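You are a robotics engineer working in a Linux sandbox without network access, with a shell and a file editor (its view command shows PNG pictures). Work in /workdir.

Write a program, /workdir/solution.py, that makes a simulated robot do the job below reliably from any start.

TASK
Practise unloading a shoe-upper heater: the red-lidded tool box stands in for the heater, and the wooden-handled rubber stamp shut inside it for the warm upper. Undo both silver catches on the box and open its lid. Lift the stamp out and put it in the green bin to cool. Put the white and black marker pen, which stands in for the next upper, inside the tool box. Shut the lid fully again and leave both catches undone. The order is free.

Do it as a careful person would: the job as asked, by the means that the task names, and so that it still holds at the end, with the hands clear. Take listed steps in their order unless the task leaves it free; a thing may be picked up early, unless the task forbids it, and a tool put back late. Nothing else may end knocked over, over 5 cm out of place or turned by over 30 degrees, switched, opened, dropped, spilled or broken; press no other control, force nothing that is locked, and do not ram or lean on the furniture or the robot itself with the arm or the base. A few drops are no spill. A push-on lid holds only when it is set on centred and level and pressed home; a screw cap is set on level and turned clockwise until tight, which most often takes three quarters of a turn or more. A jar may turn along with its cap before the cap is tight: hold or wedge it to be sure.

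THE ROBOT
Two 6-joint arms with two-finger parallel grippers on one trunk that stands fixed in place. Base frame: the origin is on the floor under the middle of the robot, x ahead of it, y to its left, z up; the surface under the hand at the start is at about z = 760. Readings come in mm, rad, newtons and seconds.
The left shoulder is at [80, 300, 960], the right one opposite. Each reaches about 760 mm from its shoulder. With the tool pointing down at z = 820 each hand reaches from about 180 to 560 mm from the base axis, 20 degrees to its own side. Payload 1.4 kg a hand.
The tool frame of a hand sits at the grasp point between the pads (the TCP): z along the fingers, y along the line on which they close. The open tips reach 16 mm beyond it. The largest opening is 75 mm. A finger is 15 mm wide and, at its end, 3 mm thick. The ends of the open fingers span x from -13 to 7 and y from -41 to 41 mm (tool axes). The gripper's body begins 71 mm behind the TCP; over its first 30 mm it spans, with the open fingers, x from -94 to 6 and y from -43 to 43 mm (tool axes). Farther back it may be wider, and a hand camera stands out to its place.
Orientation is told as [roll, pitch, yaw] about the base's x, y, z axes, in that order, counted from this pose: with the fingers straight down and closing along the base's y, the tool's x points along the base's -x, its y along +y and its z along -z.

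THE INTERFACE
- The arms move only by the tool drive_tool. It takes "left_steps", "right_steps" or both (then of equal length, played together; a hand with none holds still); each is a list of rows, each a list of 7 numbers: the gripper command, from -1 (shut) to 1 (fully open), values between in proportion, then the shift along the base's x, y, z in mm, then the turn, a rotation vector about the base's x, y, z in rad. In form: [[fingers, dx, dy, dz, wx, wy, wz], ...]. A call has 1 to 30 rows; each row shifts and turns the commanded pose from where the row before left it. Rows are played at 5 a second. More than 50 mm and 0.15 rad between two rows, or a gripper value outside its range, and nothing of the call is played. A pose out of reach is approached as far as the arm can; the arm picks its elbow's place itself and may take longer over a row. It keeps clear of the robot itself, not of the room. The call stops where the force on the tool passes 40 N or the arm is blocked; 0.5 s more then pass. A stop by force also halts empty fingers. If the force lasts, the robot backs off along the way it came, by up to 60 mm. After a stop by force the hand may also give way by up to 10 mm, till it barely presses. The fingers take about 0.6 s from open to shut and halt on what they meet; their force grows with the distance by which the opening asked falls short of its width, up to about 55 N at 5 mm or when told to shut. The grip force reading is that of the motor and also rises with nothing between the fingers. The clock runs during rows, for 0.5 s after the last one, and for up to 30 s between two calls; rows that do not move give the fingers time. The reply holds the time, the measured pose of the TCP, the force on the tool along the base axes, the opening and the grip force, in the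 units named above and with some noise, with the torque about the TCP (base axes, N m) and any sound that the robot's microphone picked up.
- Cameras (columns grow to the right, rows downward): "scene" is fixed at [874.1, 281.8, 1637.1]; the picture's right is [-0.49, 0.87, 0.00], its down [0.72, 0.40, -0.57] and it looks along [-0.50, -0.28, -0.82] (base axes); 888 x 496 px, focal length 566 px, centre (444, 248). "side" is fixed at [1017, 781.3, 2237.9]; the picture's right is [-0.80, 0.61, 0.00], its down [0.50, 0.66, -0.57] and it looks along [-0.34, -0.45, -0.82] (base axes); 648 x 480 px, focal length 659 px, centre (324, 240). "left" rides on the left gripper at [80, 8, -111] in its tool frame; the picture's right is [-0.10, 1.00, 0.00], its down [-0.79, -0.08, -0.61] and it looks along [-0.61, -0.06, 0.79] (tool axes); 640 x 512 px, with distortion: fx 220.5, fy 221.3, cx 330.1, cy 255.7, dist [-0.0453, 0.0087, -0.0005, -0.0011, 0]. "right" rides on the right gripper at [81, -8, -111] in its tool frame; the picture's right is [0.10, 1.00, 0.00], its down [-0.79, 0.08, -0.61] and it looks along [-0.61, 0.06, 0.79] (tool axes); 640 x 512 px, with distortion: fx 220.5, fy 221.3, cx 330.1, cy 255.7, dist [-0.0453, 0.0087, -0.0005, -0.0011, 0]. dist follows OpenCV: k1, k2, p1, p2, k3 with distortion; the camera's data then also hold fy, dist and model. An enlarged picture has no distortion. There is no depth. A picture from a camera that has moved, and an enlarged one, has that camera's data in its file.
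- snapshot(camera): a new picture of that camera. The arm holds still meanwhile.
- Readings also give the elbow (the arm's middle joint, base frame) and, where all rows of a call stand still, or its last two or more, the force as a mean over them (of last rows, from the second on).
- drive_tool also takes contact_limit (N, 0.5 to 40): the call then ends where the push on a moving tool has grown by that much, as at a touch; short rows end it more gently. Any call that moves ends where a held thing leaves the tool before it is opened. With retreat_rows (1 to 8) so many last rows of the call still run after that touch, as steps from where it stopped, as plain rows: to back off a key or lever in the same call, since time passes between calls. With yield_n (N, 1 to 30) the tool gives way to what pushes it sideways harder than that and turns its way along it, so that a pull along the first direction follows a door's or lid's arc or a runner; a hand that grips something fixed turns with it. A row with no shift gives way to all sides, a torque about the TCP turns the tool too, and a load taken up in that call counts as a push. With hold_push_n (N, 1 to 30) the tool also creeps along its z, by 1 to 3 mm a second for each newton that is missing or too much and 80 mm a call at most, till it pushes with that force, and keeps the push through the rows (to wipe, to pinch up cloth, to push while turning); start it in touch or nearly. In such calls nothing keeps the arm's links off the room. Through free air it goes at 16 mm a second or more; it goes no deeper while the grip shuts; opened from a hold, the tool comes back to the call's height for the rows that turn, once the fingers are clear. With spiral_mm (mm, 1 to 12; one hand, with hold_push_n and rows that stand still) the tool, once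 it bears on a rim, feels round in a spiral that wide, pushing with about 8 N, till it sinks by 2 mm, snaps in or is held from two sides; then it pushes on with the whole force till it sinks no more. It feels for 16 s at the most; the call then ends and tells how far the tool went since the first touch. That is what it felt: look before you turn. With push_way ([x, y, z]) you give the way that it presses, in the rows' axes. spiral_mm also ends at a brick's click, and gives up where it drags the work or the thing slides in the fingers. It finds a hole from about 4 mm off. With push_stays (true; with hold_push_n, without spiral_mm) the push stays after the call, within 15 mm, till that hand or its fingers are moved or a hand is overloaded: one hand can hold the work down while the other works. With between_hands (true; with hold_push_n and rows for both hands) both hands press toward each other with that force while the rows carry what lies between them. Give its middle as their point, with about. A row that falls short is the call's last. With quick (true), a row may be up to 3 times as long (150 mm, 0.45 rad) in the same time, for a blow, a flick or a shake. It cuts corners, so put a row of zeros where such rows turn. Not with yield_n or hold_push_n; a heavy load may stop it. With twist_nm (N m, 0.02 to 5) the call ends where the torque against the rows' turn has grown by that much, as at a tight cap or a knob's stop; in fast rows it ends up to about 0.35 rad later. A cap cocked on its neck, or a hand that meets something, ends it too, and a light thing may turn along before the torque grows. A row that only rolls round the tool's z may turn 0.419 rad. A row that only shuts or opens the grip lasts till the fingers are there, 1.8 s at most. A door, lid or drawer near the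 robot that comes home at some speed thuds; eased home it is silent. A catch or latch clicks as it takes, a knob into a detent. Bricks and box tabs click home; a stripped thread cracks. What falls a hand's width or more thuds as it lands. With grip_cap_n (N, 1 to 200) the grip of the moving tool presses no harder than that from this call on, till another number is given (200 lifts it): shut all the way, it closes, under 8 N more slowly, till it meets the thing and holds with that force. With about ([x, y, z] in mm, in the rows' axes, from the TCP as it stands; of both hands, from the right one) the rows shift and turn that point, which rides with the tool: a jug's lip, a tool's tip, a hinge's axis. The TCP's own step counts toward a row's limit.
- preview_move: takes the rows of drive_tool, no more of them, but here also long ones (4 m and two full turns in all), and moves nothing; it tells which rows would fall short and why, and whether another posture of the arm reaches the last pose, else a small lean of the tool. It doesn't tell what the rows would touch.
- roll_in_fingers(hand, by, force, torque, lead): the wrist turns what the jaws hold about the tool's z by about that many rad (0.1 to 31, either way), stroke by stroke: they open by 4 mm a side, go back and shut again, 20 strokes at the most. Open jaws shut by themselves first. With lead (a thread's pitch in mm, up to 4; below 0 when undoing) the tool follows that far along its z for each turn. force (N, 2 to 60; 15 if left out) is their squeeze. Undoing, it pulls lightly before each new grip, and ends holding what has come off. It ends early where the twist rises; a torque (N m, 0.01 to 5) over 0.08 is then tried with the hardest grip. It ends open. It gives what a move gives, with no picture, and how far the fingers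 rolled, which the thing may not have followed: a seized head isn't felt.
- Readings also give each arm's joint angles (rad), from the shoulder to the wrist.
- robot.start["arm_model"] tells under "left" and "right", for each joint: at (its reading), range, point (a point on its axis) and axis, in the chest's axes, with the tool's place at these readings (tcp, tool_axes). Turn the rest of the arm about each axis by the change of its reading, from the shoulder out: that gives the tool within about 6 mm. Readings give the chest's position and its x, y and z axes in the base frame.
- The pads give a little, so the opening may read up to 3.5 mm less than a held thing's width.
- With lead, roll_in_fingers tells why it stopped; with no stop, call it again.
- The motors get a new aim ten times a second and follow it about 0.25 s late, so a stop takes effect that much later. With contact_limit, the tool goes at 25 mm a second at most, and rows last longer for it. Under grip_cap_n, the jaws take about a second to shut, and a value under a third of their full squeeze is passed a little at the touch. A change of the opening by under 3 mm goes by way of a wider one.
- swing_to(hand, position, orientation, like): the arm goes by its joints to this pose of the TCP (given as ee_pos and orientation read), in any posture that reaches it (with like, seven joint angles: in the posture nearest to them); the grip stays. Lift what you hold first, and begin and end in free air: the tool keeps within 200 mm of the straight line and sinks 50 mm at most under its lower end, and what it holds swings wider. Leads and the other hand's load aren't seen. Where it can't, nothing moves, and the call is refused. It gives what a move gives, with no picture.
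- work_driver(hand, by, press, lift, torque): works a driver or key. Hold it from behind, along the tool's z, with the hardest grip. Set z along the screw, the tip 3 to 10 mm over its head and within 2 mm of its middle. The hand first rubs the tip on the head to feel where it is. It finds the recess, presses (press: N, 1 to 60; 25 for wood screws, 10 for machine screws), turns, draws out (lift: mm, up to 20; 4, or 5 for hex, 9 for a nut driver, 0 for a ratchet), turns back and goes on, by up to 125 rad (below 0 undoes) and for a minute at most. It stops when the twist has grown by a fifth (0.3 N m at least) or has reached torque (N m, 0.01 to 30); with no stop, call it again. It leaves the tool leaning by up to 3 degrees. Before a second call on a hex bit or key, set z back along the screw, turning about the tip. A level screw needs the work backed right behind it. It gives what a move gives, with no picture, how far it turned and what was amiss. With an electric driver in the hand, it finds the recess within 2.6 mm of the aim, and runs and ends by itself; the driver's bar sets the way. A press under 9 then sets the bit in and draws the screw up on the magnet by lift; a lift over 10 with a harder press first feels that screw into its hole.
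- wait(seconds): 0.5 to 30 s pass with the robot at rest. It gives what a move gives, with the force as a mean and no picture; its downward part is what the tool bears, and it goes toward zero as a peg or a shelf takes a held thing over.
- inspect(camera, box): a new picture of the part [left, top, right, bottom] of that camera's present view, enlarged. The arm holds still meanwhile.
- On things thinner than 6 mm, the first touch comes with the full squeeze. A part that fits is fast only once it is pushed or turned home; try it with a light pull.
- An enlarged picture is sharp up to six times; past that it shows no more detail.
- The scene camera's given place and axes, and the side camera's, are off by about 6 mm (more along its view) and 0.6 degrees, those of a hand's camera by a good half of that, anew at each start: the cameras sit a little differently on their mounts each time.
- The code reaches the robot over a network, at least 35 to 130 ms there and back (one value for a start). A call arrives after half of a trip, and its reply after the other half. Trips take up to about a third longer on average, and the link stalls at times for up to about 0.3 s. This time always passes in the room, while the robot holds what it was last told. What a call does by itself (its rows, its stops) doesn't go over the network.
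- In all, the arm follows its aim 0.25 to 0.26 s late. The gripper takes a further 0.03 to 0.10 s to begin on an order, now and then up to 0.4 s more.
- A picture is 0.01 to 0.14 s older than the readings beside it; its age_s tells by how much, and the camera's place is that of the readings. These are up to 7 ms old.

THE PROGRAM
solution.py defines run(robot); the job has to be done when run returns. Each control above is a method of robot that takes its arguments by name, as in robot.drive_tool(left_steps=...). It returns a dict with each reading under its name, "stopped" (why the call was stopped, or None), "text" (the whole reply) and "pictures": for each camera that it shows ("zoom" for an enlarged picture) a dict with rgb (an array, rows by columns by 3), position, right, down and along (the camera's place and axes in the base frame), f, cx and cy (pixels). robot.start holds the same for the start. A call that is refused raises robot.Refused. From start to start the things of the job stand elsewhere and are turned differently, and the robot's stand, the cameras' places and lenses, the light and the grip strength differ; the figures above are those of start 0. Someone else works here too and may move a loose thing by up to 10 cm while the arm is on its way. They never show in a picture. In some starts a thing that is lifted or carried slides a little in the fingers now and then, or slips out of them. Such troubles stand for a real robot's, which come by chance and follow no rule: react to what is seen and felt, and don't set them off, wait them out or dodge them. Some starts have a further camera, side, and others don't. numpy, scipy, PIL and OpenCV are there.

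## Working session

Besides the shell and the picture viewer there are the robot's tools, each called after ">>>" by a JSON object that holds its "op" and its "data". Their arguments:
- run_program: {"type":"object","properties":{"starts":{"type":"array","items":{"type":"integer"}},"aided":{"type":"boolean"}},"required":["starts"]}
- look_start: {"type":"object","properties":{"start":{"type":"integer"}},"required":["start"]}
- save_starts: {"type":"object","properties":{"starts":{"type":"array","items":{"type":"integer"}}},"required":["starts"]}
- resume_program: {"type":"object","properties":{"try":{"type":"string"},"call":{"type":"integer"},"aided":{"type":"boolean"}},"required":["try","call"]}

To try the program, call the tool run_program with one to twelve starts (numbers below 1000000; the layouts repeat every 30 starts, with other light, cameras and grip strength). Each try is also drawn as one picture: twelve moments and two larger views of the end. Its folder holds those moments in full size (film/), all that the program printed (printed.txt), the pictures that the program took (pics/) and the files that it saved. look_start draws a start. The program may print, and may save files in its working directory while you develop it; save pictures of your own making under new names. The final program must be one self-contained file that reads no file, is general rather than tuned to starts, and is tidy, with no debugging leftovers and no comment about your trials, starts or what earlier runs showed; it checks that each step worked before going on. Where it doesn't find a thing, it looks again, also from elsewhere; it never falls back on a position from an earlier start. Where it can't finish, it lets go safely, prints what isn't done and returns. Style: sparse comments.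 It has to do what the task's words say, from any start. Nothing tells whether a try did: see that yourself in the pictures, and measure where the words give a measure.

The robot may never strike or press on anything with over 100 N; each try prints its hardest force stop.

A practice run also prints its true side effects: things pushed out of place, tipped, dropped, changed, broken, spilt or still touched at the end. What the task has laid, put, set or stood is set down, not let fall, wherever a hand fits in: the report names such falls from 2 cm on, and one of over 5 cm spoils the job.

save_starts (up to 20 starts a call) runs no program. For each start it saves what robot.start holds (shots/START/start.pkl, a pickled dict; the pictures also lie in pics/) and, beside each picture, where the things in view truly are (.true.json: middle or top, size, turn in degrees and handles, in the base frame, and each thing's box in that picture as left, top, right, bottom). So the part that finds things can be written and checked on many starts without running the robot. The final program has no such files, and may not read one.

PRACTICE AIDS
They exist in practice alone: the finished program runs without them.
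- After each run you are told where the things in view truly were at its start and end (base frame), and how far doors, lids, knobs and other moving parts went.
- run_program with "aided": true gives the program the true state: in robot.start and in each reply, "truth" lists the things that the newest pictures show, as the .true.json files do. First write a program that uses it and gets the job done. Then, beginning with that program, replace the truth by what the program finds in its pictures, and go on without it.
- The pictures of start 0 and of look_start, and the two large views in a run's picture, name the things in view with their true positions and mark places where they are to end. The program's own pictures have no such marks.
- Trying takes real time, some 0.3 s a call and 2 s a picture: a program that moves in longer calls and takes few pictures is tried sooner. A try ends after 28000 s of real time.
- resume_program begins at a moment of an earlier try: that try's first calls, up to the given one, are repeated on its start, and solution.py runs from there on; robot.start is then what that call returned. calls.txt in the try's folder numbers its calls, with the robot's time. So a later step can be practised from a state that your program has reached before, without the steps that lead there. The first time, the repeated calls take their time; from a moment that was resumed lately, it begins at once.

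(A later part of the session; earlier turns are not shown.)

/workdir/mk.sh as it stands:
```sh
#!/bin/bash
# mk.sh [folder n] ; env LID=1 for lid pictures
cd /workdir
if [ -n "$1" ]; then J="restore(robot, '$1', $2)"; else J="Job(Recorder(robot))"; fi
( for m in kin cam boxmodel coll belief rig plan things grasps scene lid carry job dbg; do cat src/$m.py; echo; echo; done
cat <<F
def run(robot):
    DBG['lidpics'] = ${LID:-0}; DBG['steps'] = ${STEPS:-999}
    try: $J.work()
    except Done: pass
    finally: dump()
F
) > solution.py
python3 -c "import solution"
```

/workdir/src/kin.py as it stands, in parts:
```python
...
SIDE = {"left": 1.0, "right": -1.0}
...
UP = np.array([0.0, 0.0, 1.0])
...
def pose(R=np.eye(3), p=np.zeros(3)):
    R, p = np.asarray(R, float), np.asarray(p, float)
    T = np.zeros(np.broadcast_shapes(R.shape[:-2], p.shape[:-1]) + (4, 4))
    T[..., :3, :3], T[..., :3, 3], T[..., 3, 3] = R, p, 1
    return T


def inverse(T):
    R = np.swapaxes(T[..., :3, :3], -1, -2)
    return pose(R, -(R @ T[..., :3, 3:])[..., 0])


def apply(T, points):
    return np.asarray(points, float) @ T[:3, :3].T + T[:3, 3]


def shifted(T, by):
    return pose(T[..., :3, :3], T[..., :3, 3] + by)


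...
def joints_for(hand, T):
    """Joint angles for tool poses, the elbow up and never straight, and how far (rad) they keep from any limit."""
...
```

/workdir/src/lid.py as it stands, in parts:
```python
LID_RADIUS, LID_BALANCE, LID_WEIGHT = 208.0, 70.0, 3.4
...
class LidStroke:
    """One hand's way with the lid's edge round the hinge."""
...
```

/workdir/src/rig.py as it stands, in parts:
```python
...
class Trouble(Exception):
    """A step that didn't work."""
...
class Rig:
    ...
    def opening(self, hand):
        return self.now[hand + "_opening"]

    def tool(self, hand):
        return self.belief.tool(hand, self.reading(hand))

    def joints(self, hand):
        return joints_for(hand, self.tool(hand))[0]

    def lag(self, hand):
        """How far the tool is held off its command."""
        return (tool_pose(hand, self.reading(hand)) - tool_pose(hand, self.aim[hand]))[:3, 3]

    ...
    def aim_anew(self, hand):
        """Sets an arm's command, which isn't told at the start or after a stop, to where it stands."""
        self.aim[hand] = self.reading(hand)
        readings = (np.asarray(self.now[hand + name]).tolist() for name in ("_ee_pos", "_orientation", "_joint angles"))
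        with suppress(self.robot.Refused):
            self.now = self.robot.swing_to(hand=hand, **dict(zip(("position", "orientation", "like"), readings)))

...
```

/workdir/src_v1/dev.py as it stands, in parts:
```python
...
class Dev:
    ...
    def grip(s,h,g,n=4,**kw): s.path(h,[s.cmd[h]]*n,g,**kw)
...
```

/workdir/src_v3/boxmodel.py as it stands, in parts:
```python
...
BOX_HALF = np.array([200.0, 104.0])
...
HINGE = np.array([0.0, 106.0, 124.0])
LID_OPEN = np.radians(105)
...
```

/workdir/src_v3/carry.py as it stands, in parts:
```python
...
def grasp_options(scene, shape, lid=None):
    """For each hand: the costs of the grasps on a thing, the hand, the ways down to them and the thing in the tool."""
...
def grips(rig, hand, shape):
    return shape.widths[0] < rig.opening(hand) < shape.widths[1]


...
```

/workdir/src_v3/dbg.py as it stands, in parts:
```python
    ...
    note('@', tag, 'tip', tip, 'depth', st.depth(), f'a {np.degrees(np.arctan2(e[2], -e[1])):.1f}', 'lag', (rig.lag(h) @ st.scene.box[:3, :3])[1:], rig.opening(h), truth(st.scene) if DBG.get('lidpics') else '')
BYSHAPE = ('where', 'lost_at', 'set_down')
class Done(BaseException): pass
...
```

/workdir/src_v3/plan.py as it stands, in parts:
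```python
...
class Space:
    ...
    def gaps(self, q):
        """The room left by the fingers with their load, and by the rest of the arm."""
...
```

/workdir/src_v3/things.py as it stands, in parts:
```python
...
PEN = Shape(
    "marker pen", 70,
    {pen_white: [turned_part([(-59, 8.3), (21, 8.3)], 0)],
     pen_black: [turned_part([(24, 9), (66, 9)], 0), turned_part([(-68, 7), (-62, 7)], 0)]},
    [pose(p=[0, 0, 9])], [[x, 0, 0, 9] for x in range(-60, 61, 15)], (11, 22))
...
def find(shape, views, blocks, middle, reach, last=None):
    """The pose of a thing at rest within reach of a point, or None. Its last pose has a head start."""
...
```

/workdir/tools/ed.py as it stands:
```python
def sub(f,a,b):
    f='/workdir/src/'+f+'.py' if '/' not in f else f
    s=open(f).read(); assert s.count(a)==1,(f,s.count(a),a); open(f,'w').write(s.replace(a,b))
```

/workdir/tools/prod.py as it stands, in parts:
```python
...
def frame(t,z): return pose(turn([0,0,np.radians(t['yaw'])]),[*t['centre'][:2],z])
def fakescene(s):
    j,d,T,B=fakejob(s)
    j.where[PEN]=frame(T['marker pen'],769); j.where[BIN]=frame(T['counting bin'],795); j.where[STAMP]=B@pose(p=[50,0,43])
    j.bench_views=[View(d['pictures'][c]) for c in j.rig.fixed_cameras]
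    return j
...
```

View /workdir/v/a.png

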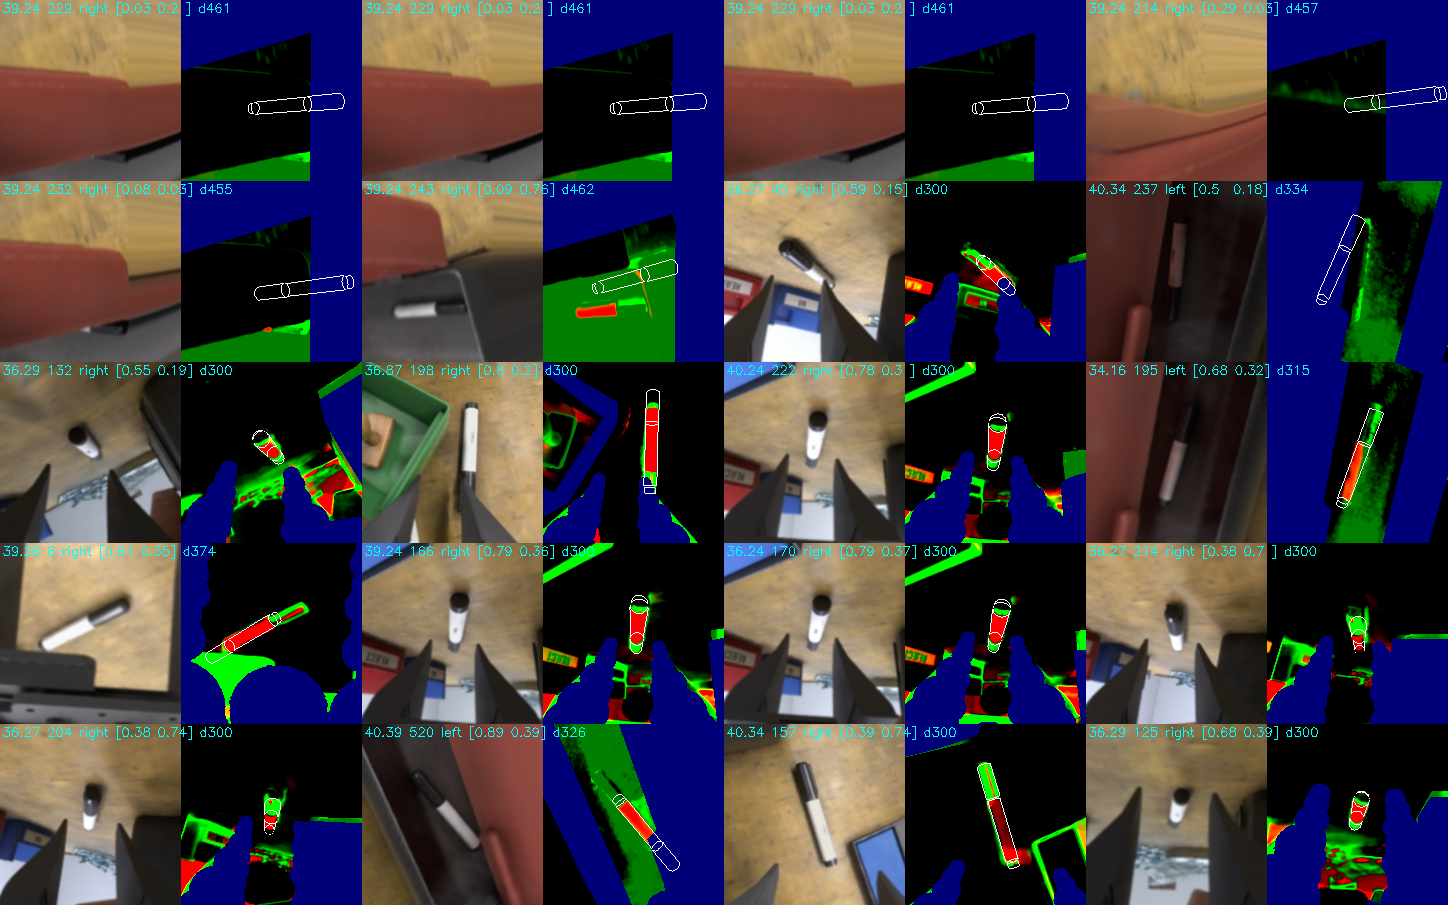

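```bash
cd /workdir/tools && (for sh in PEN STAMP BIN; do echo RAW $sh; RAW=1 python3 ev2.py 40 $sh 140 2>&1 | tail -2 | cut -c1-250; done > /tmp/raw.txt) & cd /workdir/tools; for sh in BIN STAMP PEN; do echo BAL $sh; python3 ev2.py 40 $sh 140 2>&1 | tail -2 | cut -c1-250; done; wait; cat /tmp/raw.txt
```

```text
BAL BIN
true [0.72 0.77 0.77 0.77 0.77 0.78 0.78 0.79 0.79 0.8  0.8  0.8 ] 146
false []
BAL STAMP
true [0.7  0.7  0.72 0.74 0.74 0.74 0.74 0.74 0.75 0.75 0.77 0.78] 98
false [0.81 0.8  0.78 0.78 0.76 0.73 0.7  0.63 0.6  0.6  0.6  0.58]
BAL PEN
true [0.46 0.48 0.56 0.56 0.58 0.59 0.61 0.63 0.65 0.66 0.66 0.66] 87
false [0.84 0.75 0.71 0.7  0.69 0.68 0.67 0.61 0.61 0.61 0.6  0.6 ]
RAW PEN
true [0.46 0.47 0.49 0.5  0.51 0.51 0.51 0.52 0.53 0.53 0.53 0.53] 87
false [0.84 0.76 0.73 0.71 0.69 0.69 0.68 0.6  0.57 0.53 0.52 0.49]
RAW STAMP
true [0.64 0.66 0.67 0.68 0.68 0.69 0.69 0.69 0.7  0.7  0.72 0.73] 86
false [0.8  0.79 0.79 0.77 0.77 0.77 0.76 0.76 0.76 0.76 0.76 0.76]
RAW BIN
true [0.73 0.77 0.77 0.77 0.77 0.77 0.77 0.77 0.77 0.78 0.78 0.78] 156
false []
```

View /workdir/v/a.png

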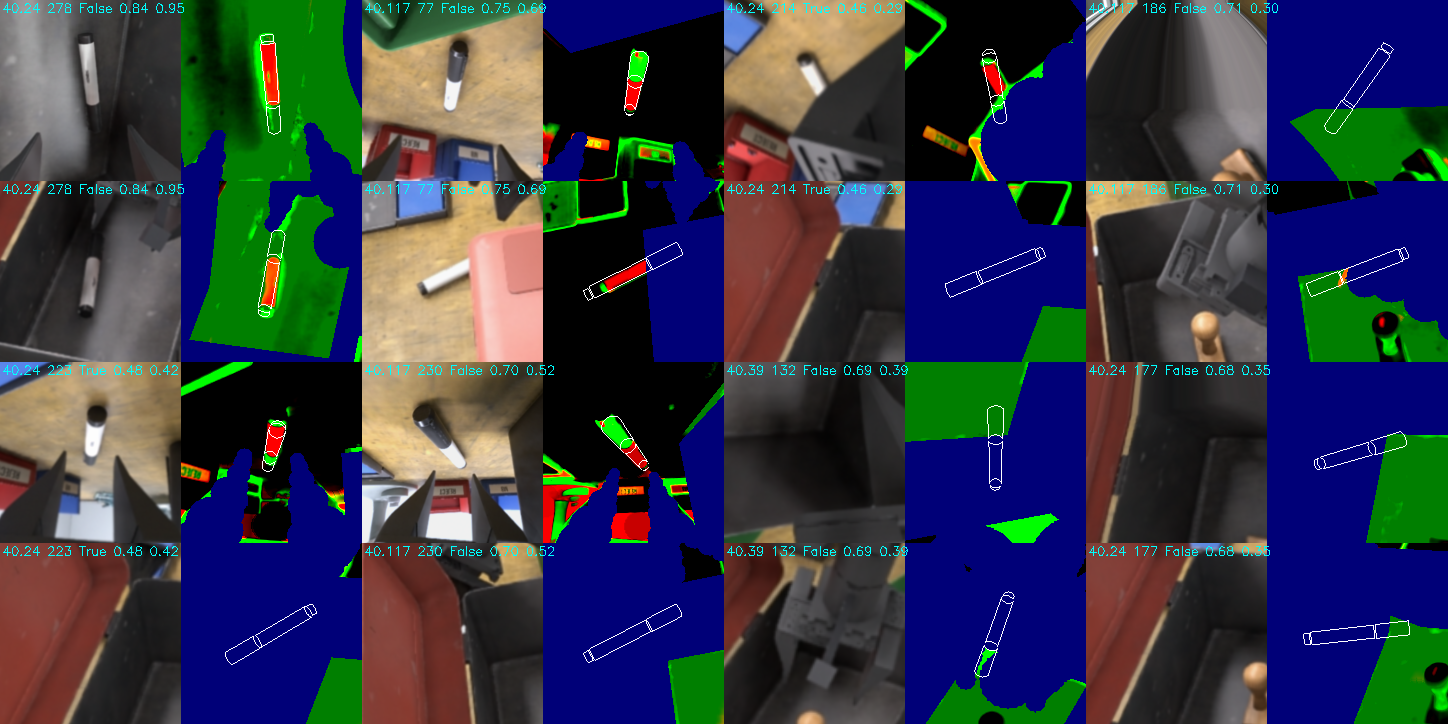

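```bash
cd /workdir/tools && python3 - <<'E'
from ed import sub
sub('things','right.sum() / whole.sum()','right[0] / whole[0]')
sub('things','def find(shape, views, blocks, middle, reach, last=None):','def find(shape, views, blocks, middle, reach, last=None, least_match=0.64):')
sub('things','shape.rests, yaws, 0.64)','shape.rests, yaws, least_match)')
sub('things','[rest], [0.0], 0.55)','[rest], [0.0], least_match - 0.09)')
sub('scene','''        self.set_down = {PEN''','''        self.least_match = dict.fromkeys(self.where, 0.64)
        self.set_down = {PEN''')
sub('scene','middle, reach, self.where[shape])','middle, reach, self.where[shape], self.least_match[shape])')
sub('scene','''        raise Trouble(f"the {shape.name} can't be found")''','''        self.least_match[shape] = max(self.least_match[shape] - 0.05, 0.54)
        raise Trouble(f"the {shape.name} can't be found")''')
# fix 1
sub('rig','''    def track(self, hand, poses''','''    def check_aim(self, hand):
        """In free air, a tool far off its command shows that the robot has changed that by itself."""
        if np.linalg.norm(self.lag(hand)) > 20:
            self.aim_anew(hand)

    def track(self, hand, poses''')
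sub('rig','''                break
            miss = target''','''                break
            self.check_aim(hand)
            miss = target''')
sub('plan','''        way = [self.rig.joints(self.hand)]
''','''        self.rig.check_aim(self.hand)
        way = [self.rig.joints(self.hand)]
''')
sub('lid','''        for T, step in ((aside, 20)''','''        rig.aim_anew(hand)
        for T, step in ((aside, 20)''')
E
cat lf.py; python3 lf.py 32 | cut -c1-200
```

```text
from prod import *
import re
np.set_printoptions(precision=1,suppress=True,linewidth=200)
for f in sorted(glob.glob('/workdir/runs/0*/notes.txt')):
    r=f.split('/')[-2]; d=os.path.dirname(f)
    if int(r[:3])<int(sys.argv[1]): continue
    txt=open(f).read(); ns=[int(m[1]) for m in re.finditer(r"(?m)^(\d+) @ \('lift', 4\)",txt)]
    if not ns: continue
    L=pickle.load(open(d+'/log.pkl','rb')); n0=min([int(os.path.basename(f)[:-5]) for f in glob.glob(d+'/[0-9]*.ckpt')]+[10**6])%10**6
    for n1 in ns:
        m=re.search(rf"(?m)^{n1+3} @ \('carry', 32.*depth (\d+)",txt); out=[]
        for n in range(n1-3,n1+3):
            name,kw,c=L['calls'][n-n0]; h='left'
            if name!='drive_tool': continue
            v=[v for v in L['views'] if v['n']<=n][-1]; B=v['box']
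            now=[x[2] for x in L['calls'][:v['n']-n0+1] if 'left_opening' in x[2]][-1]
            T=inverse(B)@tool_pose(h,Q(c,h)+v['q'][h]-Q(now,h)); tip=apply(T,[0,-np.sign(T[2,1])*37.5,16])
            lid=[t for t in c.get('truth',[]) if t['name']=='tool box lid']
            if n==n1-3: p0=np.array(lid[0]['pivot']) if lid else 0
            out.append(f"{tip[1]:6.1f} {tip[2]:3.0f} t{np.degrees(np.arccos(-T[2,2])):2.0f} "+(f"a{lid[0]['now']:4.1f} b{(np.array(lid[0]['pivot'])-p0)@B[:3,1]:2.0f}" if lid else ''))
        print(r[1:3]+'.'+r[9:].ljust(3),' | '.join(out),'D',m and m[1])
32.10  -105.5 112 t72 a-0.0 b 0 | -102.4 115 t72 a-0.0 b 0 | -102.3 129 t73 a 0.6 b 1 | -100.9 142 t73 a 4.0 b 1 |  -99.0 160 t82 a 9.6 b 1 |  -89.3 190 t90 a17.9 b 1 D 14
32.11  -106.4 114 t72 a-0.0 b 0 | -105.5 114 t72 a-0.0 b 0 | -105.3 119 t72 a-0.0 b 1 | -104.3 133 t71 a 1.9 b 1 |  -99.9 157 t81 a 8.7 b 1 |  -91.4 187 t89 a17.3 b 1 D 16
32.12  -104.8 114 t72 a-0.0 b 0 | -103.9 115 t72 a-0.0 b 0 | -103.0 125 t73 a 0.0 b 1 | -102.1 137 t72 a 3.3 b 1 |  -98.8 158 t82 a 9.4 b 1 |  -90.8 189 t89 a18.3 b 1 D 14
32.13  -105.0 112 t72 a-0.0 b 0 | -104.6 113 t72 a-0.0 b 0 | -103.8 123 t72 a-0.0 b 1 | -103.1 137 t72 a 3.2 b 1 | -100.3 158 t81 a 9.1 b 1 |  -91.8 188 t89 a17.6 b 1 D 15
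32.14  -104.5 115 t72 a-0.0 b 0 | -104.1 116 t72 a-0.0 b 0 | -103.4 126 t72 a 0.1 b 0 | -102.3 137 t72 a 2.9 b 0 |  -99.1 160 t81 a 9.9 b 0 |  -91.6 189 t89 a17.8 b 0 D 16
32.6   -105.7 112 t72 a-0.0 b 0 | -103.5 114 t72 a-0.0 b 0 | -102.3 127 t73 a 0.6 b 0 | -101.2 140 t73 a 4.1 b 0 |  -99.6 160 t82 a 9.7 b 0 |  -92.0 190 t89 a17.5 b 0 D 4
32.6   -106.2 114 t72 a-0.0 b 0 | -103.4 116 t72 a-0.0 b 0 | -102.9 125 t73 a 0.2 b 0 | -101.9 139 t72 a 4.1 b 0 |  -98.7 161 t82 a10.3 b 0 |  -91.9 192 t90 a19.0 b 0 D 13
32.7   -105.7 116 t72 a-0.0 b 0 | -104.5 117 t72 a-0.0 b 0 | -104.3 125 t72 a-0.0 b 0 | -103.3 136 t72 a 2.7 b 0 |  -99.9 160 t81 a 9.4 b 0 |  -91.0 188 t89 a17.6 b 0 D 15
32.9   -104.9 113 t72 a-0.0 b 0 | -103.5 115 t72 a-0.0 b 0 | -102.5 126 t72 a-0.0 b 0 | -102.2 136 t72 a 3.0 b 0 |  -98.5 162 t82 a10.5 b 0 |  -90.8 191 t89 a18.4 b 0 D 14
33.6   -105.6 114 t72 a-0.0 b 0 | -102.8 117 t72 a-0.0 b 0 | -102.7 125 t73 a 0.2 b 0 | -101.9 138 t72 a 3.6 b 0 |  -99.8 161 t82 a 9.6 b 0 |  -91.5 192 t90 a18.2 b 1 D 5
33.6   -106.4 113 t72 a-0.0 b 0 | -103.9 114 t72 a-0.0 b 0 | -102.9 126 t73 a 0.6 b 0 | -102.4 139 t72 a 4.2 b 0 |  -99.6 161 t82 a10.3 b 0 |  -91.3 192 t90 a19.3 b 0 D 13
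34.15  -105.7 115 t72 a-0.0 b 0 | -103.0 116 t72 a-0.0 b 0 | -102.7 127 t73 a 0.6 b 0 | -102.2 136 t72 a 3.1 b 0 |  -98.6 162 t82 a10.3 b 0 |  -91.3 187 t89 a17.4 b 0 D 13
34.16  -105.5 114 t72 a-0.0 b 0 | -105.2 114 t72 a-0.0 b 0 | -104.7 119 t72 a-0.0 b 1 | -104.3 132 t71 a 1.8 b 1 | -100.5 157 t81 a 8.8 b 1 |  -90.9 190 t89 a17.9 b 1 D 15
34.17  -105.9 112 t72 a-0.0 b 0 | -105.0 113 t72 a-0.0 b 0 | -104.7 121 t72 a-0.0 b 0 | -103.9 135 t72 a 1.9 b 0 | -100.6 157 t81 a 8.6 b 0 |  -91.7 187 t89 a17.1 b 0 D 14
34.18  -106.1 115 t72 a-0.0 b 0 | -103.4 115 t72 a-0.0 b 0 | -103.4 127 t73 a 0.4 b 0 | -102.8 139 t72 a 3.6 b 0 |  -99.8 161 t82 a 9.7 b 0 |  -91.5 189 t89 a17.7 b 0 D 14
34.20  -106.9 113 t72 a-0.0 b 0 | -106.7 113 t72 a-0.0 b 1 | -106.0 121 t72 a-0.0 b 1 | -105.5 134 t72 a 1.6 b 1 | -101.2 159 t82 a 8.8 b 1 |  -91.5 189 t90 a18.0 b 1 D 14
34.27  -104.3 112 t72 a-0.0 b 0 | -103.4 112 t72 a-0.0 b 0 | -103.3 118 t72 a-0.0 b 0 | -102.1 134 t72 a 2.2 b 1 |  -97.3 160 t82 a10.0 b 1 |  -88.0 187 t90 a17.5 b 1 D 20
34.27  -104.0 113 t73 a-0.0 b 0 | -102.9 113 t72 a-0.0 b 0 | -103.5 119 t72 a-0.0 b 0 | -102.1 133 t72 a 2.1 b 1 |  -96.2 163 t83 a10.5 b 1 |  -89.0 190 t90 a18.3 b 1 D 18
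35.19  -105.9 113 t72 a-0.0 b 0 | -104.0 114 t72 a-0.0 b 0 | -103.4 126 t72 a 0.1 b 0 | -103.0 136 t72 a 2.7 b 0 |  -99.5 162 t82 a10.2 b 0 |  -91.4 189 t89 a17.9 b 0 D 14
35.21  -106.9 114 t72 a-0.0 b 0 | -104.0 116 t72 a-0.0 b 0 | -103.0 126 t72 a 0.1 b 0 | -102.9 138 t72 a 3.2 b 0 |  -99.5 160 t82 a 9.7 b 0 |  -90.5 191 t90 a18.7 b 0 D 15
35.22  -105.2 115 t72 a-0.0 b 0 | -104.1 115 t72 a-0.0 b 0 | -103.3 122 t72 a-0.0 b 1 | -103.4 135 t72 a 2.6 b 1 |  -98.8 160 t82 a 9.8 b 1 |  -90.4 192 t90 a18.9 b 1 D 14
35.23  -106.0 114 t72 a-0.0 b 0 | -105.2 115 t72 a-0.0 b 0 | -104.9 123 t72 a-0.0 b 0 | -104.0 134 t72 a 1.6 b 0 | -100.4 157 t81 a 8.3 b 0 |  -90.5 189 t90 a17.8 b 1 D 14
35.24  -105.0 113 t72 a-0.0 b 0 | -100.6 118 t73 a-0.0 b 0 |  -92.2 155 t78 a-0.0 b 0 |  -90.9 173 t78 a-0.0 b 0 | -147.9 122 t72 a-0.0 b 0 | -148.6 121 t72 a-0.0 b 0 D None
35.24  -104.3 113 t72 a-0.0 b 0 | -101.1 117 t73 a-0.0 b 0 |  -89.9 155 t77 a-0.0 b 0 |  -90.3 169 t78 a-0.0 b 0 | -148.1 120 t72 a-0.0 b 0 | -148.1 120 t72 a-0.0 b 0 D None
35.24  -104.7 114 t72 a-0.0 b 0 | -102.2 115 t72 a-0.0 b 0 |  -89.0 155 t77 a-0.0 b 0 |  -90.6 169 t78 a-0.0 b 0 | -146.5 122 t72 a-0.0 b 0 | -146.6 122 t72 a-0.0 b 0 D None
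35.24  -102.4 113 t72 a-0.0 b 0 | -101.1 116 t72 a-0.0 b 0 |  -92.8 148 t77 a-0.0 b 0 |  -88.0 173 t79 a-0.0 b 0 | -147.1 122 t72 a-0.0 b 0 | -147.1 122 t72 a-0.0 b 0 D None
35.24  -104.1 113 t72 a-0.0 b 0 | -102.0 117 t72 a-0.0 b 0 |  -90.1 154 t77 a-0.0 b 0 |  -87.4 173 t78 a-0.0 b 0 | -147.1 121 t72 a-0.0 b 0 | -147.1 121 t72 a-0.0 b 0 D None
35.24  -104.9 114 t72 a-0.0 b 0 | -101.5 116 t73 a-0.0 b 0 |  -90.6 156 t78 a-0.0 b 0 |  -89.7 170 t78 a-0.0 b 0 | -147.1 121 t72 a-0.0 b 0 | -147.1 121 t72 a-0.0 b 0 D None
35.24  -104.0 114 t72 a-0.0 b 0 | -100.8 118 t72 a-0.0 b 0 |  -90.9 152 t77 a-0.0 b 0 |  -89.4 169 t78 a-0.0 b 0 | -145.6 120 t72 a-0.0 b 0 | -146.0 121 t72 a-0.0 b 0 D None
35.24  -105.2 114 t72 a-0.0 b 0 | -102.6 116 t72 a-0.0 b 0 |  -91.1 157 t78 a-0.0 b 0 |  -90.9 170 t78 a-0.0 b 0 | -146.6 121 t72 a-0.0 b 0 | -146.6 121 t72 a-0.0 b 0 D None
35.24  -104.5 115 t72 a-0.0 b 0 | -102.9 117 t72 a-0.0 b 0 |  -92.8 153 t77 a-0.0 b 0 |  -87.0 173 t78 a-0.0 b 0 | -145.9 120 t71 a-0.0 b 0 | -145.9 120 t71 a-0.0 b 0 D None
35.24  -102.7 115 t72 a-0.0 b 0 | -102.8 115 t72 a-0.0 b 0 |  -92.0 153 t77 a-0.0 b 0 |  -87.9 170 t78 a-0.0 b 0 | -146.0 121 t72 a-0.0 b 0 | -146.2 121 t71 a-0.0 b 0 D None
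35.26  -104.8 114 t72 a-0.0 b 0 | -104.3 115 t72 a-0.0 b 0 | -103.9 122 t72 a-0.0 b 0 | -102.8 141 t72 a 4.2 b 0 |  -99.6 162 t82 a10.3 b 0 |  -91.2 191 t90 a18.6 b 0 D 12
35.28  -105.6 113 t72 a-0.0 b 0 | -103.5 114 t72 a-0.0 b 0 | -103.4 125 t72 a 0.0 b 0 | -103.2 135 t72 a 2.9 b 0 |  -99.6 160 t82 a 9.5 b 0 |  -90.7 189 t89 a18.1 b 0 D 15
35.57  -104.1 110 t72 a-0.0 b 0 | -103.5 111 t72 a-0.0 b 0 | -102.9 121 t72 a-0.0 b 0 | -102.7 135 t72 a 2.3 b 0 |  -99.6 158 t82 a 9.4 b 0 |  -90.0 189 t90 a18.4 b 0 D 15
36.0   -104.5 113 t72 a-0.0 b 0 | -103.8 114 t72 a-0.0 b 0 | -103.5 121 t72 a-0.0 b 0 | -102.9 136 t72 a 2.5 b 0 |  -99.8 159 t82 a 9.1 b 0 |  -90.3 187 t89 a17.2 b 0 D 15
36.24  -103.3 122 t72 a-0.0 b 0 | -103.0 122 t72 a-0.0 b 0 | -102.6 127 t72 a 0.8 b 0 | -102.2 138 t71 a 4.0 b 0 |  -94.2 173 t83 a13.9 b 0 | -142.4 149 t72 a-0.0 b 0 D None
36.24  -103.5 119 t72 a-0.0 b 0 | -103.8 119 t72 a-0.0 b 0 | -103.2 126 t72 a 0.4 b 0 | -102.1 136 t71 a 3.1 b 0 |  -95.1 169 t82 a12.7 b 0 |  -86.8 198 t90 a20.6 b 0 D 13
36.25  -105.3 113 t72 a-0.0 b 0 | -104.6 114 t72 a-0.0 b 1 | -104.4 120 t72 a-0.0 b 1 | -103.3 138 t72 a 3.1 b 1 | -100.4 159 t82 a 9.3 b 1 |  -91.6 188 t89 a17.8 b 1 D 15
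36.26  -106.3 115 t72 a-0.0 b 0 | -104.5 116 t72 a-0.0 b 0 | -103.4 127 t73 a 0.7 b 0 | -103.1 139 t72 a 3.8 b 0 |  -99.9 162 t82 a10.3 b 0 |  -91.4 190 t90 a18.3 b 0 D 15
36.27  -104.1 112 t72 a-0.0 b 0 | -104.0 112 t72 a-0.0 b 0 | -103.8 120 t72 a-0.0 b 1 | -103.0 133 t72 a 2.1 b 1 |  -98.8 158 t82 a 9.2 b 1 |  -90.3 187 t90 a17.5 b 1 D 18
36.29  -104.9 114 t72 a-0.0 b 0 | -104.6 114 t72 a-0.0 b 0 | -103.8 122 t72 a-0.0 b 0 | -103.1 136 t72 a 3.4 b 0 |  -98.7 160 t81 a10.0 b 0 |  -92.1 188 t89 a17.7 b 0 D 14
36.87  -105.5 111 t72 a-0.0 b 0 | -103.8 113 t72 a-0.0 b 0 | -102.8 128 t73 a 0.3 b 0 | -102.3 139 t73 a 3.4 b 0 |  -99.1 160 t82 a 9.4 b 0 |  -92.1 188 t89 a17.6 b 0 D 14
39.24  -103.7 114 t72 a-0.0 b 0 | -104.0 113 t72 a-0.0 b 0 | -103.5 122 t72 a-0.0 b 0 | -102.7 133 t72 a 2.6 b 0 |  -99.0 159 t82 a 9.4 b 0 |  -90.2 189 t89 a17.8 b 0 D 16
39.28  -105.1 113 t72 a-0.0 b 0 | -103.7 114 t72 a-0.0 b 0 | -103.4 124 t72 a-0.0 b 0 | -102.6 136 t72 a 2.7 b 0 |  -98.6 162 t82 a 9.9 b 0 |  -91.1 189 t90 a18.0 b 0 D 14
39.34  -104.9 114 t72 a-0.0 b 0 | -104.1 115 t72 a-0.0 b 0 | -103.1 123 t72 a-0.0 b 0 | -103.9 128 t71 a 0.2 b 0 | -112.7 120 t75 a-0.0 b-1 D None
39.34  -104.5 115 t72 a-0.0 b 0 | -104.0 115 t72 a-0.0 b 0 | -103.4 126 t72 a-0.0 b 1 | -104.5 129 t71 a 0.1 b 1 | -108.6 130 t77 a 0.2 b-0 | -147.1 144 t72 a-0.0 b-1 D None
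39.34  -105.2 115 t72 a-0.0 b 0 | -103.4 114 t72 a-0.0 b 0 | -102.3 127 t73 a 0.1 b 0 | -104.7 128 t71 a 0.2 b 0 |  -97.6 170 t84 a-0.0 b 2 |  -93.5 180 t88 a 0.1 b 4 D 1
39.34  -107.1 115 t72 a-0.0 b 0 | -103.8 116 t72 a-0.0 b 0 | -103.3 127 t73 a 0.1 b 0 | -104.8 128 t71 a 0.2 b 0 |  -98.2 173 t84 a-0.0 b 1 | -147.2 146 t72 a-0.0 b 1 D None
39.34  -106.5 114 t72 a-0.0 b 0 | -104.4 116 t72 a-0.0 b 0 | -103.7 126 t72 a 0.0 b 0 | -104.9 128 t70 a 0.2 b 0 |  -98.3 169 t83 a-0.0 b 2 |  -91.2 196 t91 a-0.0 b 5 D 0
39.34  -107.9 113 t72 a-0.0 b 0 | -103.8 117 t72 a-0.0 b 0 | -102.9 126 t73 a 0.1 b 0 | -105.2 129 t71 a 0.2 b 0 |  -98.2 168 t83 a-0.0 b 1 |  -91.6 204 t92 a-0.0 b 3 D 0
39.34  -107.5 115 t72 a-0.0 b 0 | -104.4 118 t72 a-0.0 b 0 | -103.1 128 t73 a 0.4 b 1 | -102.4 141 t72 a 3.8 b 1 | -100.4 162 t82 a10.4 b 1 |  -91.6 191 t89 a18.0 b 1 D 13
39.48  -106.1 115 t72 a-0.0 b 0 | -103.6 116 t72 a-0.0 b 0 | -103.4 127 t73 a 0.1 b 0 | -102.9 137 t72 a 3.3 b 0 | -100.3 162 t82 a10.3 b 0 |  -90.5 192 t90 a18.7 b 0 D 15
40.117 -106.0 115 t72 a-0.0 b 0 | -106.1 114 t72 a-0.0 b 0 | -105.7 120 t72 a-0.0 b 0 | -105.1 135 t72 a 2.7 b 0 | -100.8 160 t81 a 9.5 b 0 |  -91.1 190 t89 a18.0 b 0 D 14
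40.24   -68.7 183 t79 a-0.0 b 0 |  -68.0 183 t79 a-0.0 b 0 |  -62.0 186 t78 a-0.0 b 0 |  -60.0 208 t79 a-0.0 b 0 | -120.6 152 t73 a-0.0 b 0 | -120.6 152 t73 a-0.0 b 0 D None
40.24  -104.1 114 t72 a-0.0 b 0 | -103.2 115 t72 a-0.0 b 0 | -103.2 125 t73 a 0.1 b 0 | -102.9 134 t72 a 2.5 b 0 |  -98.9 160 t82 a10.1 b 0 |  -90.6 191 t90 a18.2 b 0 D 14
40.34  -107.8 114 t72 a-0.0 b 0 | -105.6 114 t72 a-0.0 b 1 | -104.5 121 t72 a-0.0 b 2 | -103.4 134 t72 a 1.5 b 2 | -100.4 156 t81 a 8.3 b 2 |  -92.3 185 t89 a16.3 b 2 D 14
40.39  -105.7 114 t72 a-0.0 b 0 | -104.6 114 t72 a-0.0 b 0 | -103.7 125 t72 a 0.1 b 1 | -103.1 137 t72 a 3.2 b 1 |  -99.2 161 t82 a 9.9 b 1 |  -91.7 190 t90 a18.1 b 1 D 14
40.47  -105.4 114 t72 a-0.0 b 0 | -105.5 114 t72 a-0.0 b 0 | -105.0 122 t72 a-0.0 b 0 | -104.5 134 t72 a 1.7 b 0 | -100.2 159 t82 a 9.0 b 0 |  -92.2 185 t89 a16.7 b 0 D 16
40.54  -105.0 115 t72 a-0.0 b 0 | -102.6 117 t72 a-0.0 b 0 | -100.5 128 t73 a 0.4 b 0 | -100.2 138 t72 a 3.4 b 0 |  -98.7 163 t82 a 9.6 b 0 |  -90.9 193 t90 a18.1 b 0 D 2
40.54  -106.8 114 t72 a-0.0 b 0 | -101.6 119 t73 a-0.0 b 0 | -100.6 129 t74 a 1.0 b 0 | -100.0 145 t73 a 5.1 b 0 |  -98.5 164 t82 a10.1 b 0 |  -91.2 192 t90 a17.5 b 0 D 1
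40.54  -105.3 114 t72 a-0.0 b 0 | -101.3 117 t72 a-0.0 b 0 | -101.1 129 t73 a 0.8 b 0 | -100.8 139 t72 a 3.9 b 0 |  -97.8 168 t83 a11.2 b 0 |  -90.3 193 t90 a18.2 b 0 D 2
40.54  -105.4 116 t72 a-0.0 b 0 | -101.2 118 t73 a-0.0 b 0 | -100.8 129 t73 a 0.8 b 0 | -100.2 142 t73 a 4.6 b 0 |  -97.8 168 t83 a11.1 b 0 |  -89.7 196 t90 a18.5 b 1 D 3
40.54  -105.4 114 t72 a-0.0 b 0 | -102.2 116 t72 a-0.0 b 0 | -101.5 128 t73 a 0.7 b 0 | -101.4 139 t73 a 3.8 b 0 |  -97.7 164 t82 a10.7 b 0 |  -89.6 194 t90 a18.9 b 0 D 13
```

```bash
cd /workdir/tools && python3 - <<'E'
from ed import sub
sub('kin','LEAST_BEND = 0.3\n','LEAST_BEND = 0.37\n')
sub('kin','np.where(cos > 1, -0.25 - (cos - 1), exact - 0.25))','np.where(cos > 1, 1 - cos, exact) - 0.32)')
sub('belief','''    def absorb(self''','''    def slack(self, hand, T):
        return joints_for(hand, shifted(T, -self.x[self.part[hand, "root"]]))[1]

    def absorb(self''')
sub('plan','''        q, slack = joints_for(self.hand, moves)
        slack = slack.min(-1)
''','''        slack = self.rig.belief.slack(self.hand, moves).min(-1)
''')
sub('plan','self.gaps(q[picks]))','self.gaps(joints_for(self.hand, moves[picks])[0]))')
sub('carry','joints_for(hand, places @ inverse(held.in_tool))[1] > 0.15','scene.belief.slack(hand, places @ inverse(held.in_tool)) > 0.15')
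sub('carry','np.arange(-75, 76, 25)','np.arange(-100, 101, 25)')
sub('lid','''        self.grip, self.at_lip = grips[:, k], abs(x[k]) < 35
''','''        self.grip, self.at_lip, self.felt = grips[:, k], abs(x[k]) < 35, np.zeros(3)
''')
sub('lid','opening, tilt), shift)','opening, tilt), self.felt + shift)')
sub('lid','''    def depth(self):
        """How far from its tip the lower pad meets the arc of the lid's edge."""
        T = inverse(self.scene.box) @ self.rig.tool(self.hand)
        tip = (apply(T, [0, -np.sign(T[2, 1]) * self.rig.opening(self.hand) / 2, 16]) - HINGE)[1:]
        depths = np.arange(0, 70)
        return depths[np.abs(np.linalg.norm(tip - np.outer(depths, T[1:3, 2]), axis=1) - LID_RADIUS).argmin()]
''','''    def lower_pad(self):
        """Points along the lower pad, a millimetre apart from its tip on, in the box's frame."""
        T = shifted(inverse(self.scene.box) @ self.rig.tool(self.hand), -self.felt)
        return apply(T, [0, -np.sign(T[2, 1]) * self.rig.opening(self.hand) / 2, 16] - np.outer(range(70), UP))

    def depth(self):
        """How far from its tip the lower pad meets the arc of the lid's edge."""
        return np.abs(np.linalg.norm((self.lower_pad() - HINGE)[:, 1:], axis=1) - LID_RADIUS).argmin()
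''')
sub('lid','''shift=[0, -2, -8])], inward)
        rig.track(hand, [self.pose(0, 0, shift=[0, -2, z])''','''shift=[0, 1.5, -9])], inward)
        self.felt[1] = np.clip(self.lower_pad()[0, 1] + BOX_HALF[1], -3, 6)
        rig.track(hand, [self.pose(0, 0, shift=[0, -1, z])''')
E
grep -n "BOX_HALF =" ../src/*.py; grep -n "joints_for" ../src/*.py | cut -c1-170; cat t11.py
```

```text
../src/boxmodel.py:3:BOX_HALF = np.array([200.0, 104.0])
../src/belief.py:82:        play = self.likeness(hand, joints_for(hand, T)[0] - offsets) * self.x[self.part[hand, "play"]]
../src/belief.py:83:        return joints_for(hand, T @ inverse(nudge(play)))[0] - offsets
../src/belief.py:86:        return joints_for(hand, shifted(T, -self.x[self.part[hand, "root"]]))[1]
../src/carry.py:159:    q, slack = joints_for(hand, way)
../src/carry.py:185:        q, slack = joints_for(hand, moves[hand])
../src/carry.py:190:        (a, ra), (b, rb) = (arm_balls(hand, joints_for(hand, moves[hand][n, 0])[0], 30) for hand in SIDE)
../src/carry.py:203:    scene.swing(taker, joints_for(taker, take_back)[0])
../src/kin.py:96:def joints_for(hand, T):
../src/plan.py:62:        near, slack = joints_for(self.hand, shifted(ends, ways).reshape(-1, 4, 4))
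../src/plan.py:96:            fingers, arm = (gap.min(-1) for gap in self.gaps(joints_for(self.hand, moves[picks])[0]))
../src/rig.py:75:        return joints_for(hand, self.tool(hand))[0]
../src/scene.py:74:        self.swing(hand, joints_for(hand, T)[0])
from prod import *
rng=np.random.default_rng(int(sys.argv[1])); out=[]
for s in range(int(sys.argv[1]),30,2):
    j=fakescene(s); B=j.box; P0=j.where[PEN]; row=[]
    while len(row)<5:
        a=rng.uniform(0,6.28); P=shifted(P0,rng.uniform(55,100)*np.array([np.cos(a),np.sin(a),0]))@pose(turn([0,0,rng.normal()*.2]))
        pts=apply(P,PEN.balls[:,:3])
        if distance_to([block(B,[-200,-104,0],[200,104,100]),block(j.where[BIN],[-55,-75,-35],[55,75,35])],pts).min()<25 or apply(inverse(B),pts)[:,1].min()<-130: continue
        j.where[PEN]=P; c=min(o[0].min() for o in grasp_options(j,PEN,0)); p=apply(inverse(B),P[:3,3])
        row.append('.' if c<10 else f"({p[0]:.0f},{p[1]:.0f} r{np.linalg.norm(P[:2,3]-[80,-300]):.0f} {c:.0f})")
    if set(row)!={'.'}: print(s,''.join(row),flush=True)
```

```bash
cd /workdir/tools && cat > t12.py <<'E'
from prod import *
import prod
out=[]
def nt(*a,**k):
    if a and 'cheapest' in a[0]: out.append(f"{min(a[2]):.1f}")
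prod.note=nt
root=float(sys.argv[1])
for s in range(30):
    j=fakescene(s); out.clear()
    for h in SIDE: j.belief.x[j.belief.part[h,'root']]=[root,0,0]
    w=''
    for args in (([0],[101,95,88,82]),([0,20,-20,65,-65,155,-155],[105],55)):
        try: st=LidStroke(j,*args); w+=f' {st.widest}/{st.grip[0]:.0f}'
        except Trouble: pass
    c=[min(o[0].min() for o in grasp_options(j,PEN,l)) for l in (0,LID_OPEN)]
    if max(map(float,out))>2.5 or c[0]>5: print(root,s,out,w,np.round(c,1),flush=True)
E
python3 t12.py 0 > /tmp/a.txt & python3 t12.py -12; wait; cat /tmp/a.txt
```

```text
-12.0 4 ['1.9', '1.8']  95/0 105/-155 [7.2 7.2]
-12.0 5 ['2.8', '5.2']  88/0 105/155 [1.3 1.3]
-12.0 7 ['2.8', '5.2']  88/0 105/155 [1.9 2.6]
-12.0 14 ['2.8', '5.2']  88/0 105/155 [1.5 2.6]
-12.0 15 ['2.8', '5.2']  88/0 105/155 [2.2 3.1]
-12.0 17 ['2.6', '5.2']  95/0 105/155 [1.  1.4]
-12.0 20 ['2.8', '1.8']  95/0 105/155 [1.8 2.6]
-12.0 24 ['2.6', '5.2']  95/0 105/155 [1.1 2. ]
-12.0 27 ['1.1', '1.0']  101/0 105/0 [inf inf]
-12.0 28 ['2.6', '5.2']  95/0 105/155 [2.6 5.9]
0.0 4 ['1.4', '1.5']  101/0 105/-155 [6.1 6.1]
0.0 5 ['2.7', '5.8']  95/0 105/155 [1.3 1.3]
0.0 7 ['2.7', '5.8']  95/0 105/155 [1.9 2.6]
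0.0 14 ['2.7', '5.8']  95/0 105/155 [1.5 2.6]
0.0 15 ['2.7', '5.8']  95/0 105/155 [2.2 3.1]
0.0 17 ['2.3', '5.8']  95/0 105/155 [1.  1.4]
0.0 24 ['2.3', '5.8']  95/0 105/155 [1.1 2. ]
0.0 27 ['1.0', '0.9']  101/0 105/0 [inf inf]
0.0 28 ['2.3', '5.8']  95/0 105/155 [2.6 5.9]
```

```bash
cd /workdir/tools && cat > t13.py <<'E'
from prod import *
for s in (4,27):
  for root in (10,0,-10,-20):
    j=fakescene(s)
    for h in SIDE: j.belief.x[j.belief.part[h,'root']]=[root,0,0]
    c0=min(o[0].min() for o in grasp_options(j,PEN,0))
    B=j.home@pose(p=[-88,-10,0]); j.belief.x[:2]=B[:2,3]
    print(s,root,j.where[PEN][:3,3],round(c0,1),round(min(o[0].min() for o in grasp_options(j,PEN,0)),1))
E
python3 t13.py; cd ..; sed -i "s/BYSHAPE = ('where', 'lost_at', 'set_down')/BYSHAPE = ('where', 'lost_at', 'set_down', 'least_match')/" src/dbg.py; ./mk.sh
```

```text
4 10 [ 717. -194.  769.] 5.4 5.4
4 0 [ 717. -194.  769.] 6.1 6.1
4 -10 [ 717. -194.  769.] 7.1 7.1
4 -20 [ 717. -194.  769.] 7.7 7.7
27 10 [735. -92. 769.] inf 4.8
27 0 [735. -92. 769.] inf 6.3
27 -10 [735. -92. 769.] inf 6.9
27 -20 [735. -92. 769.] inf 8.1
```

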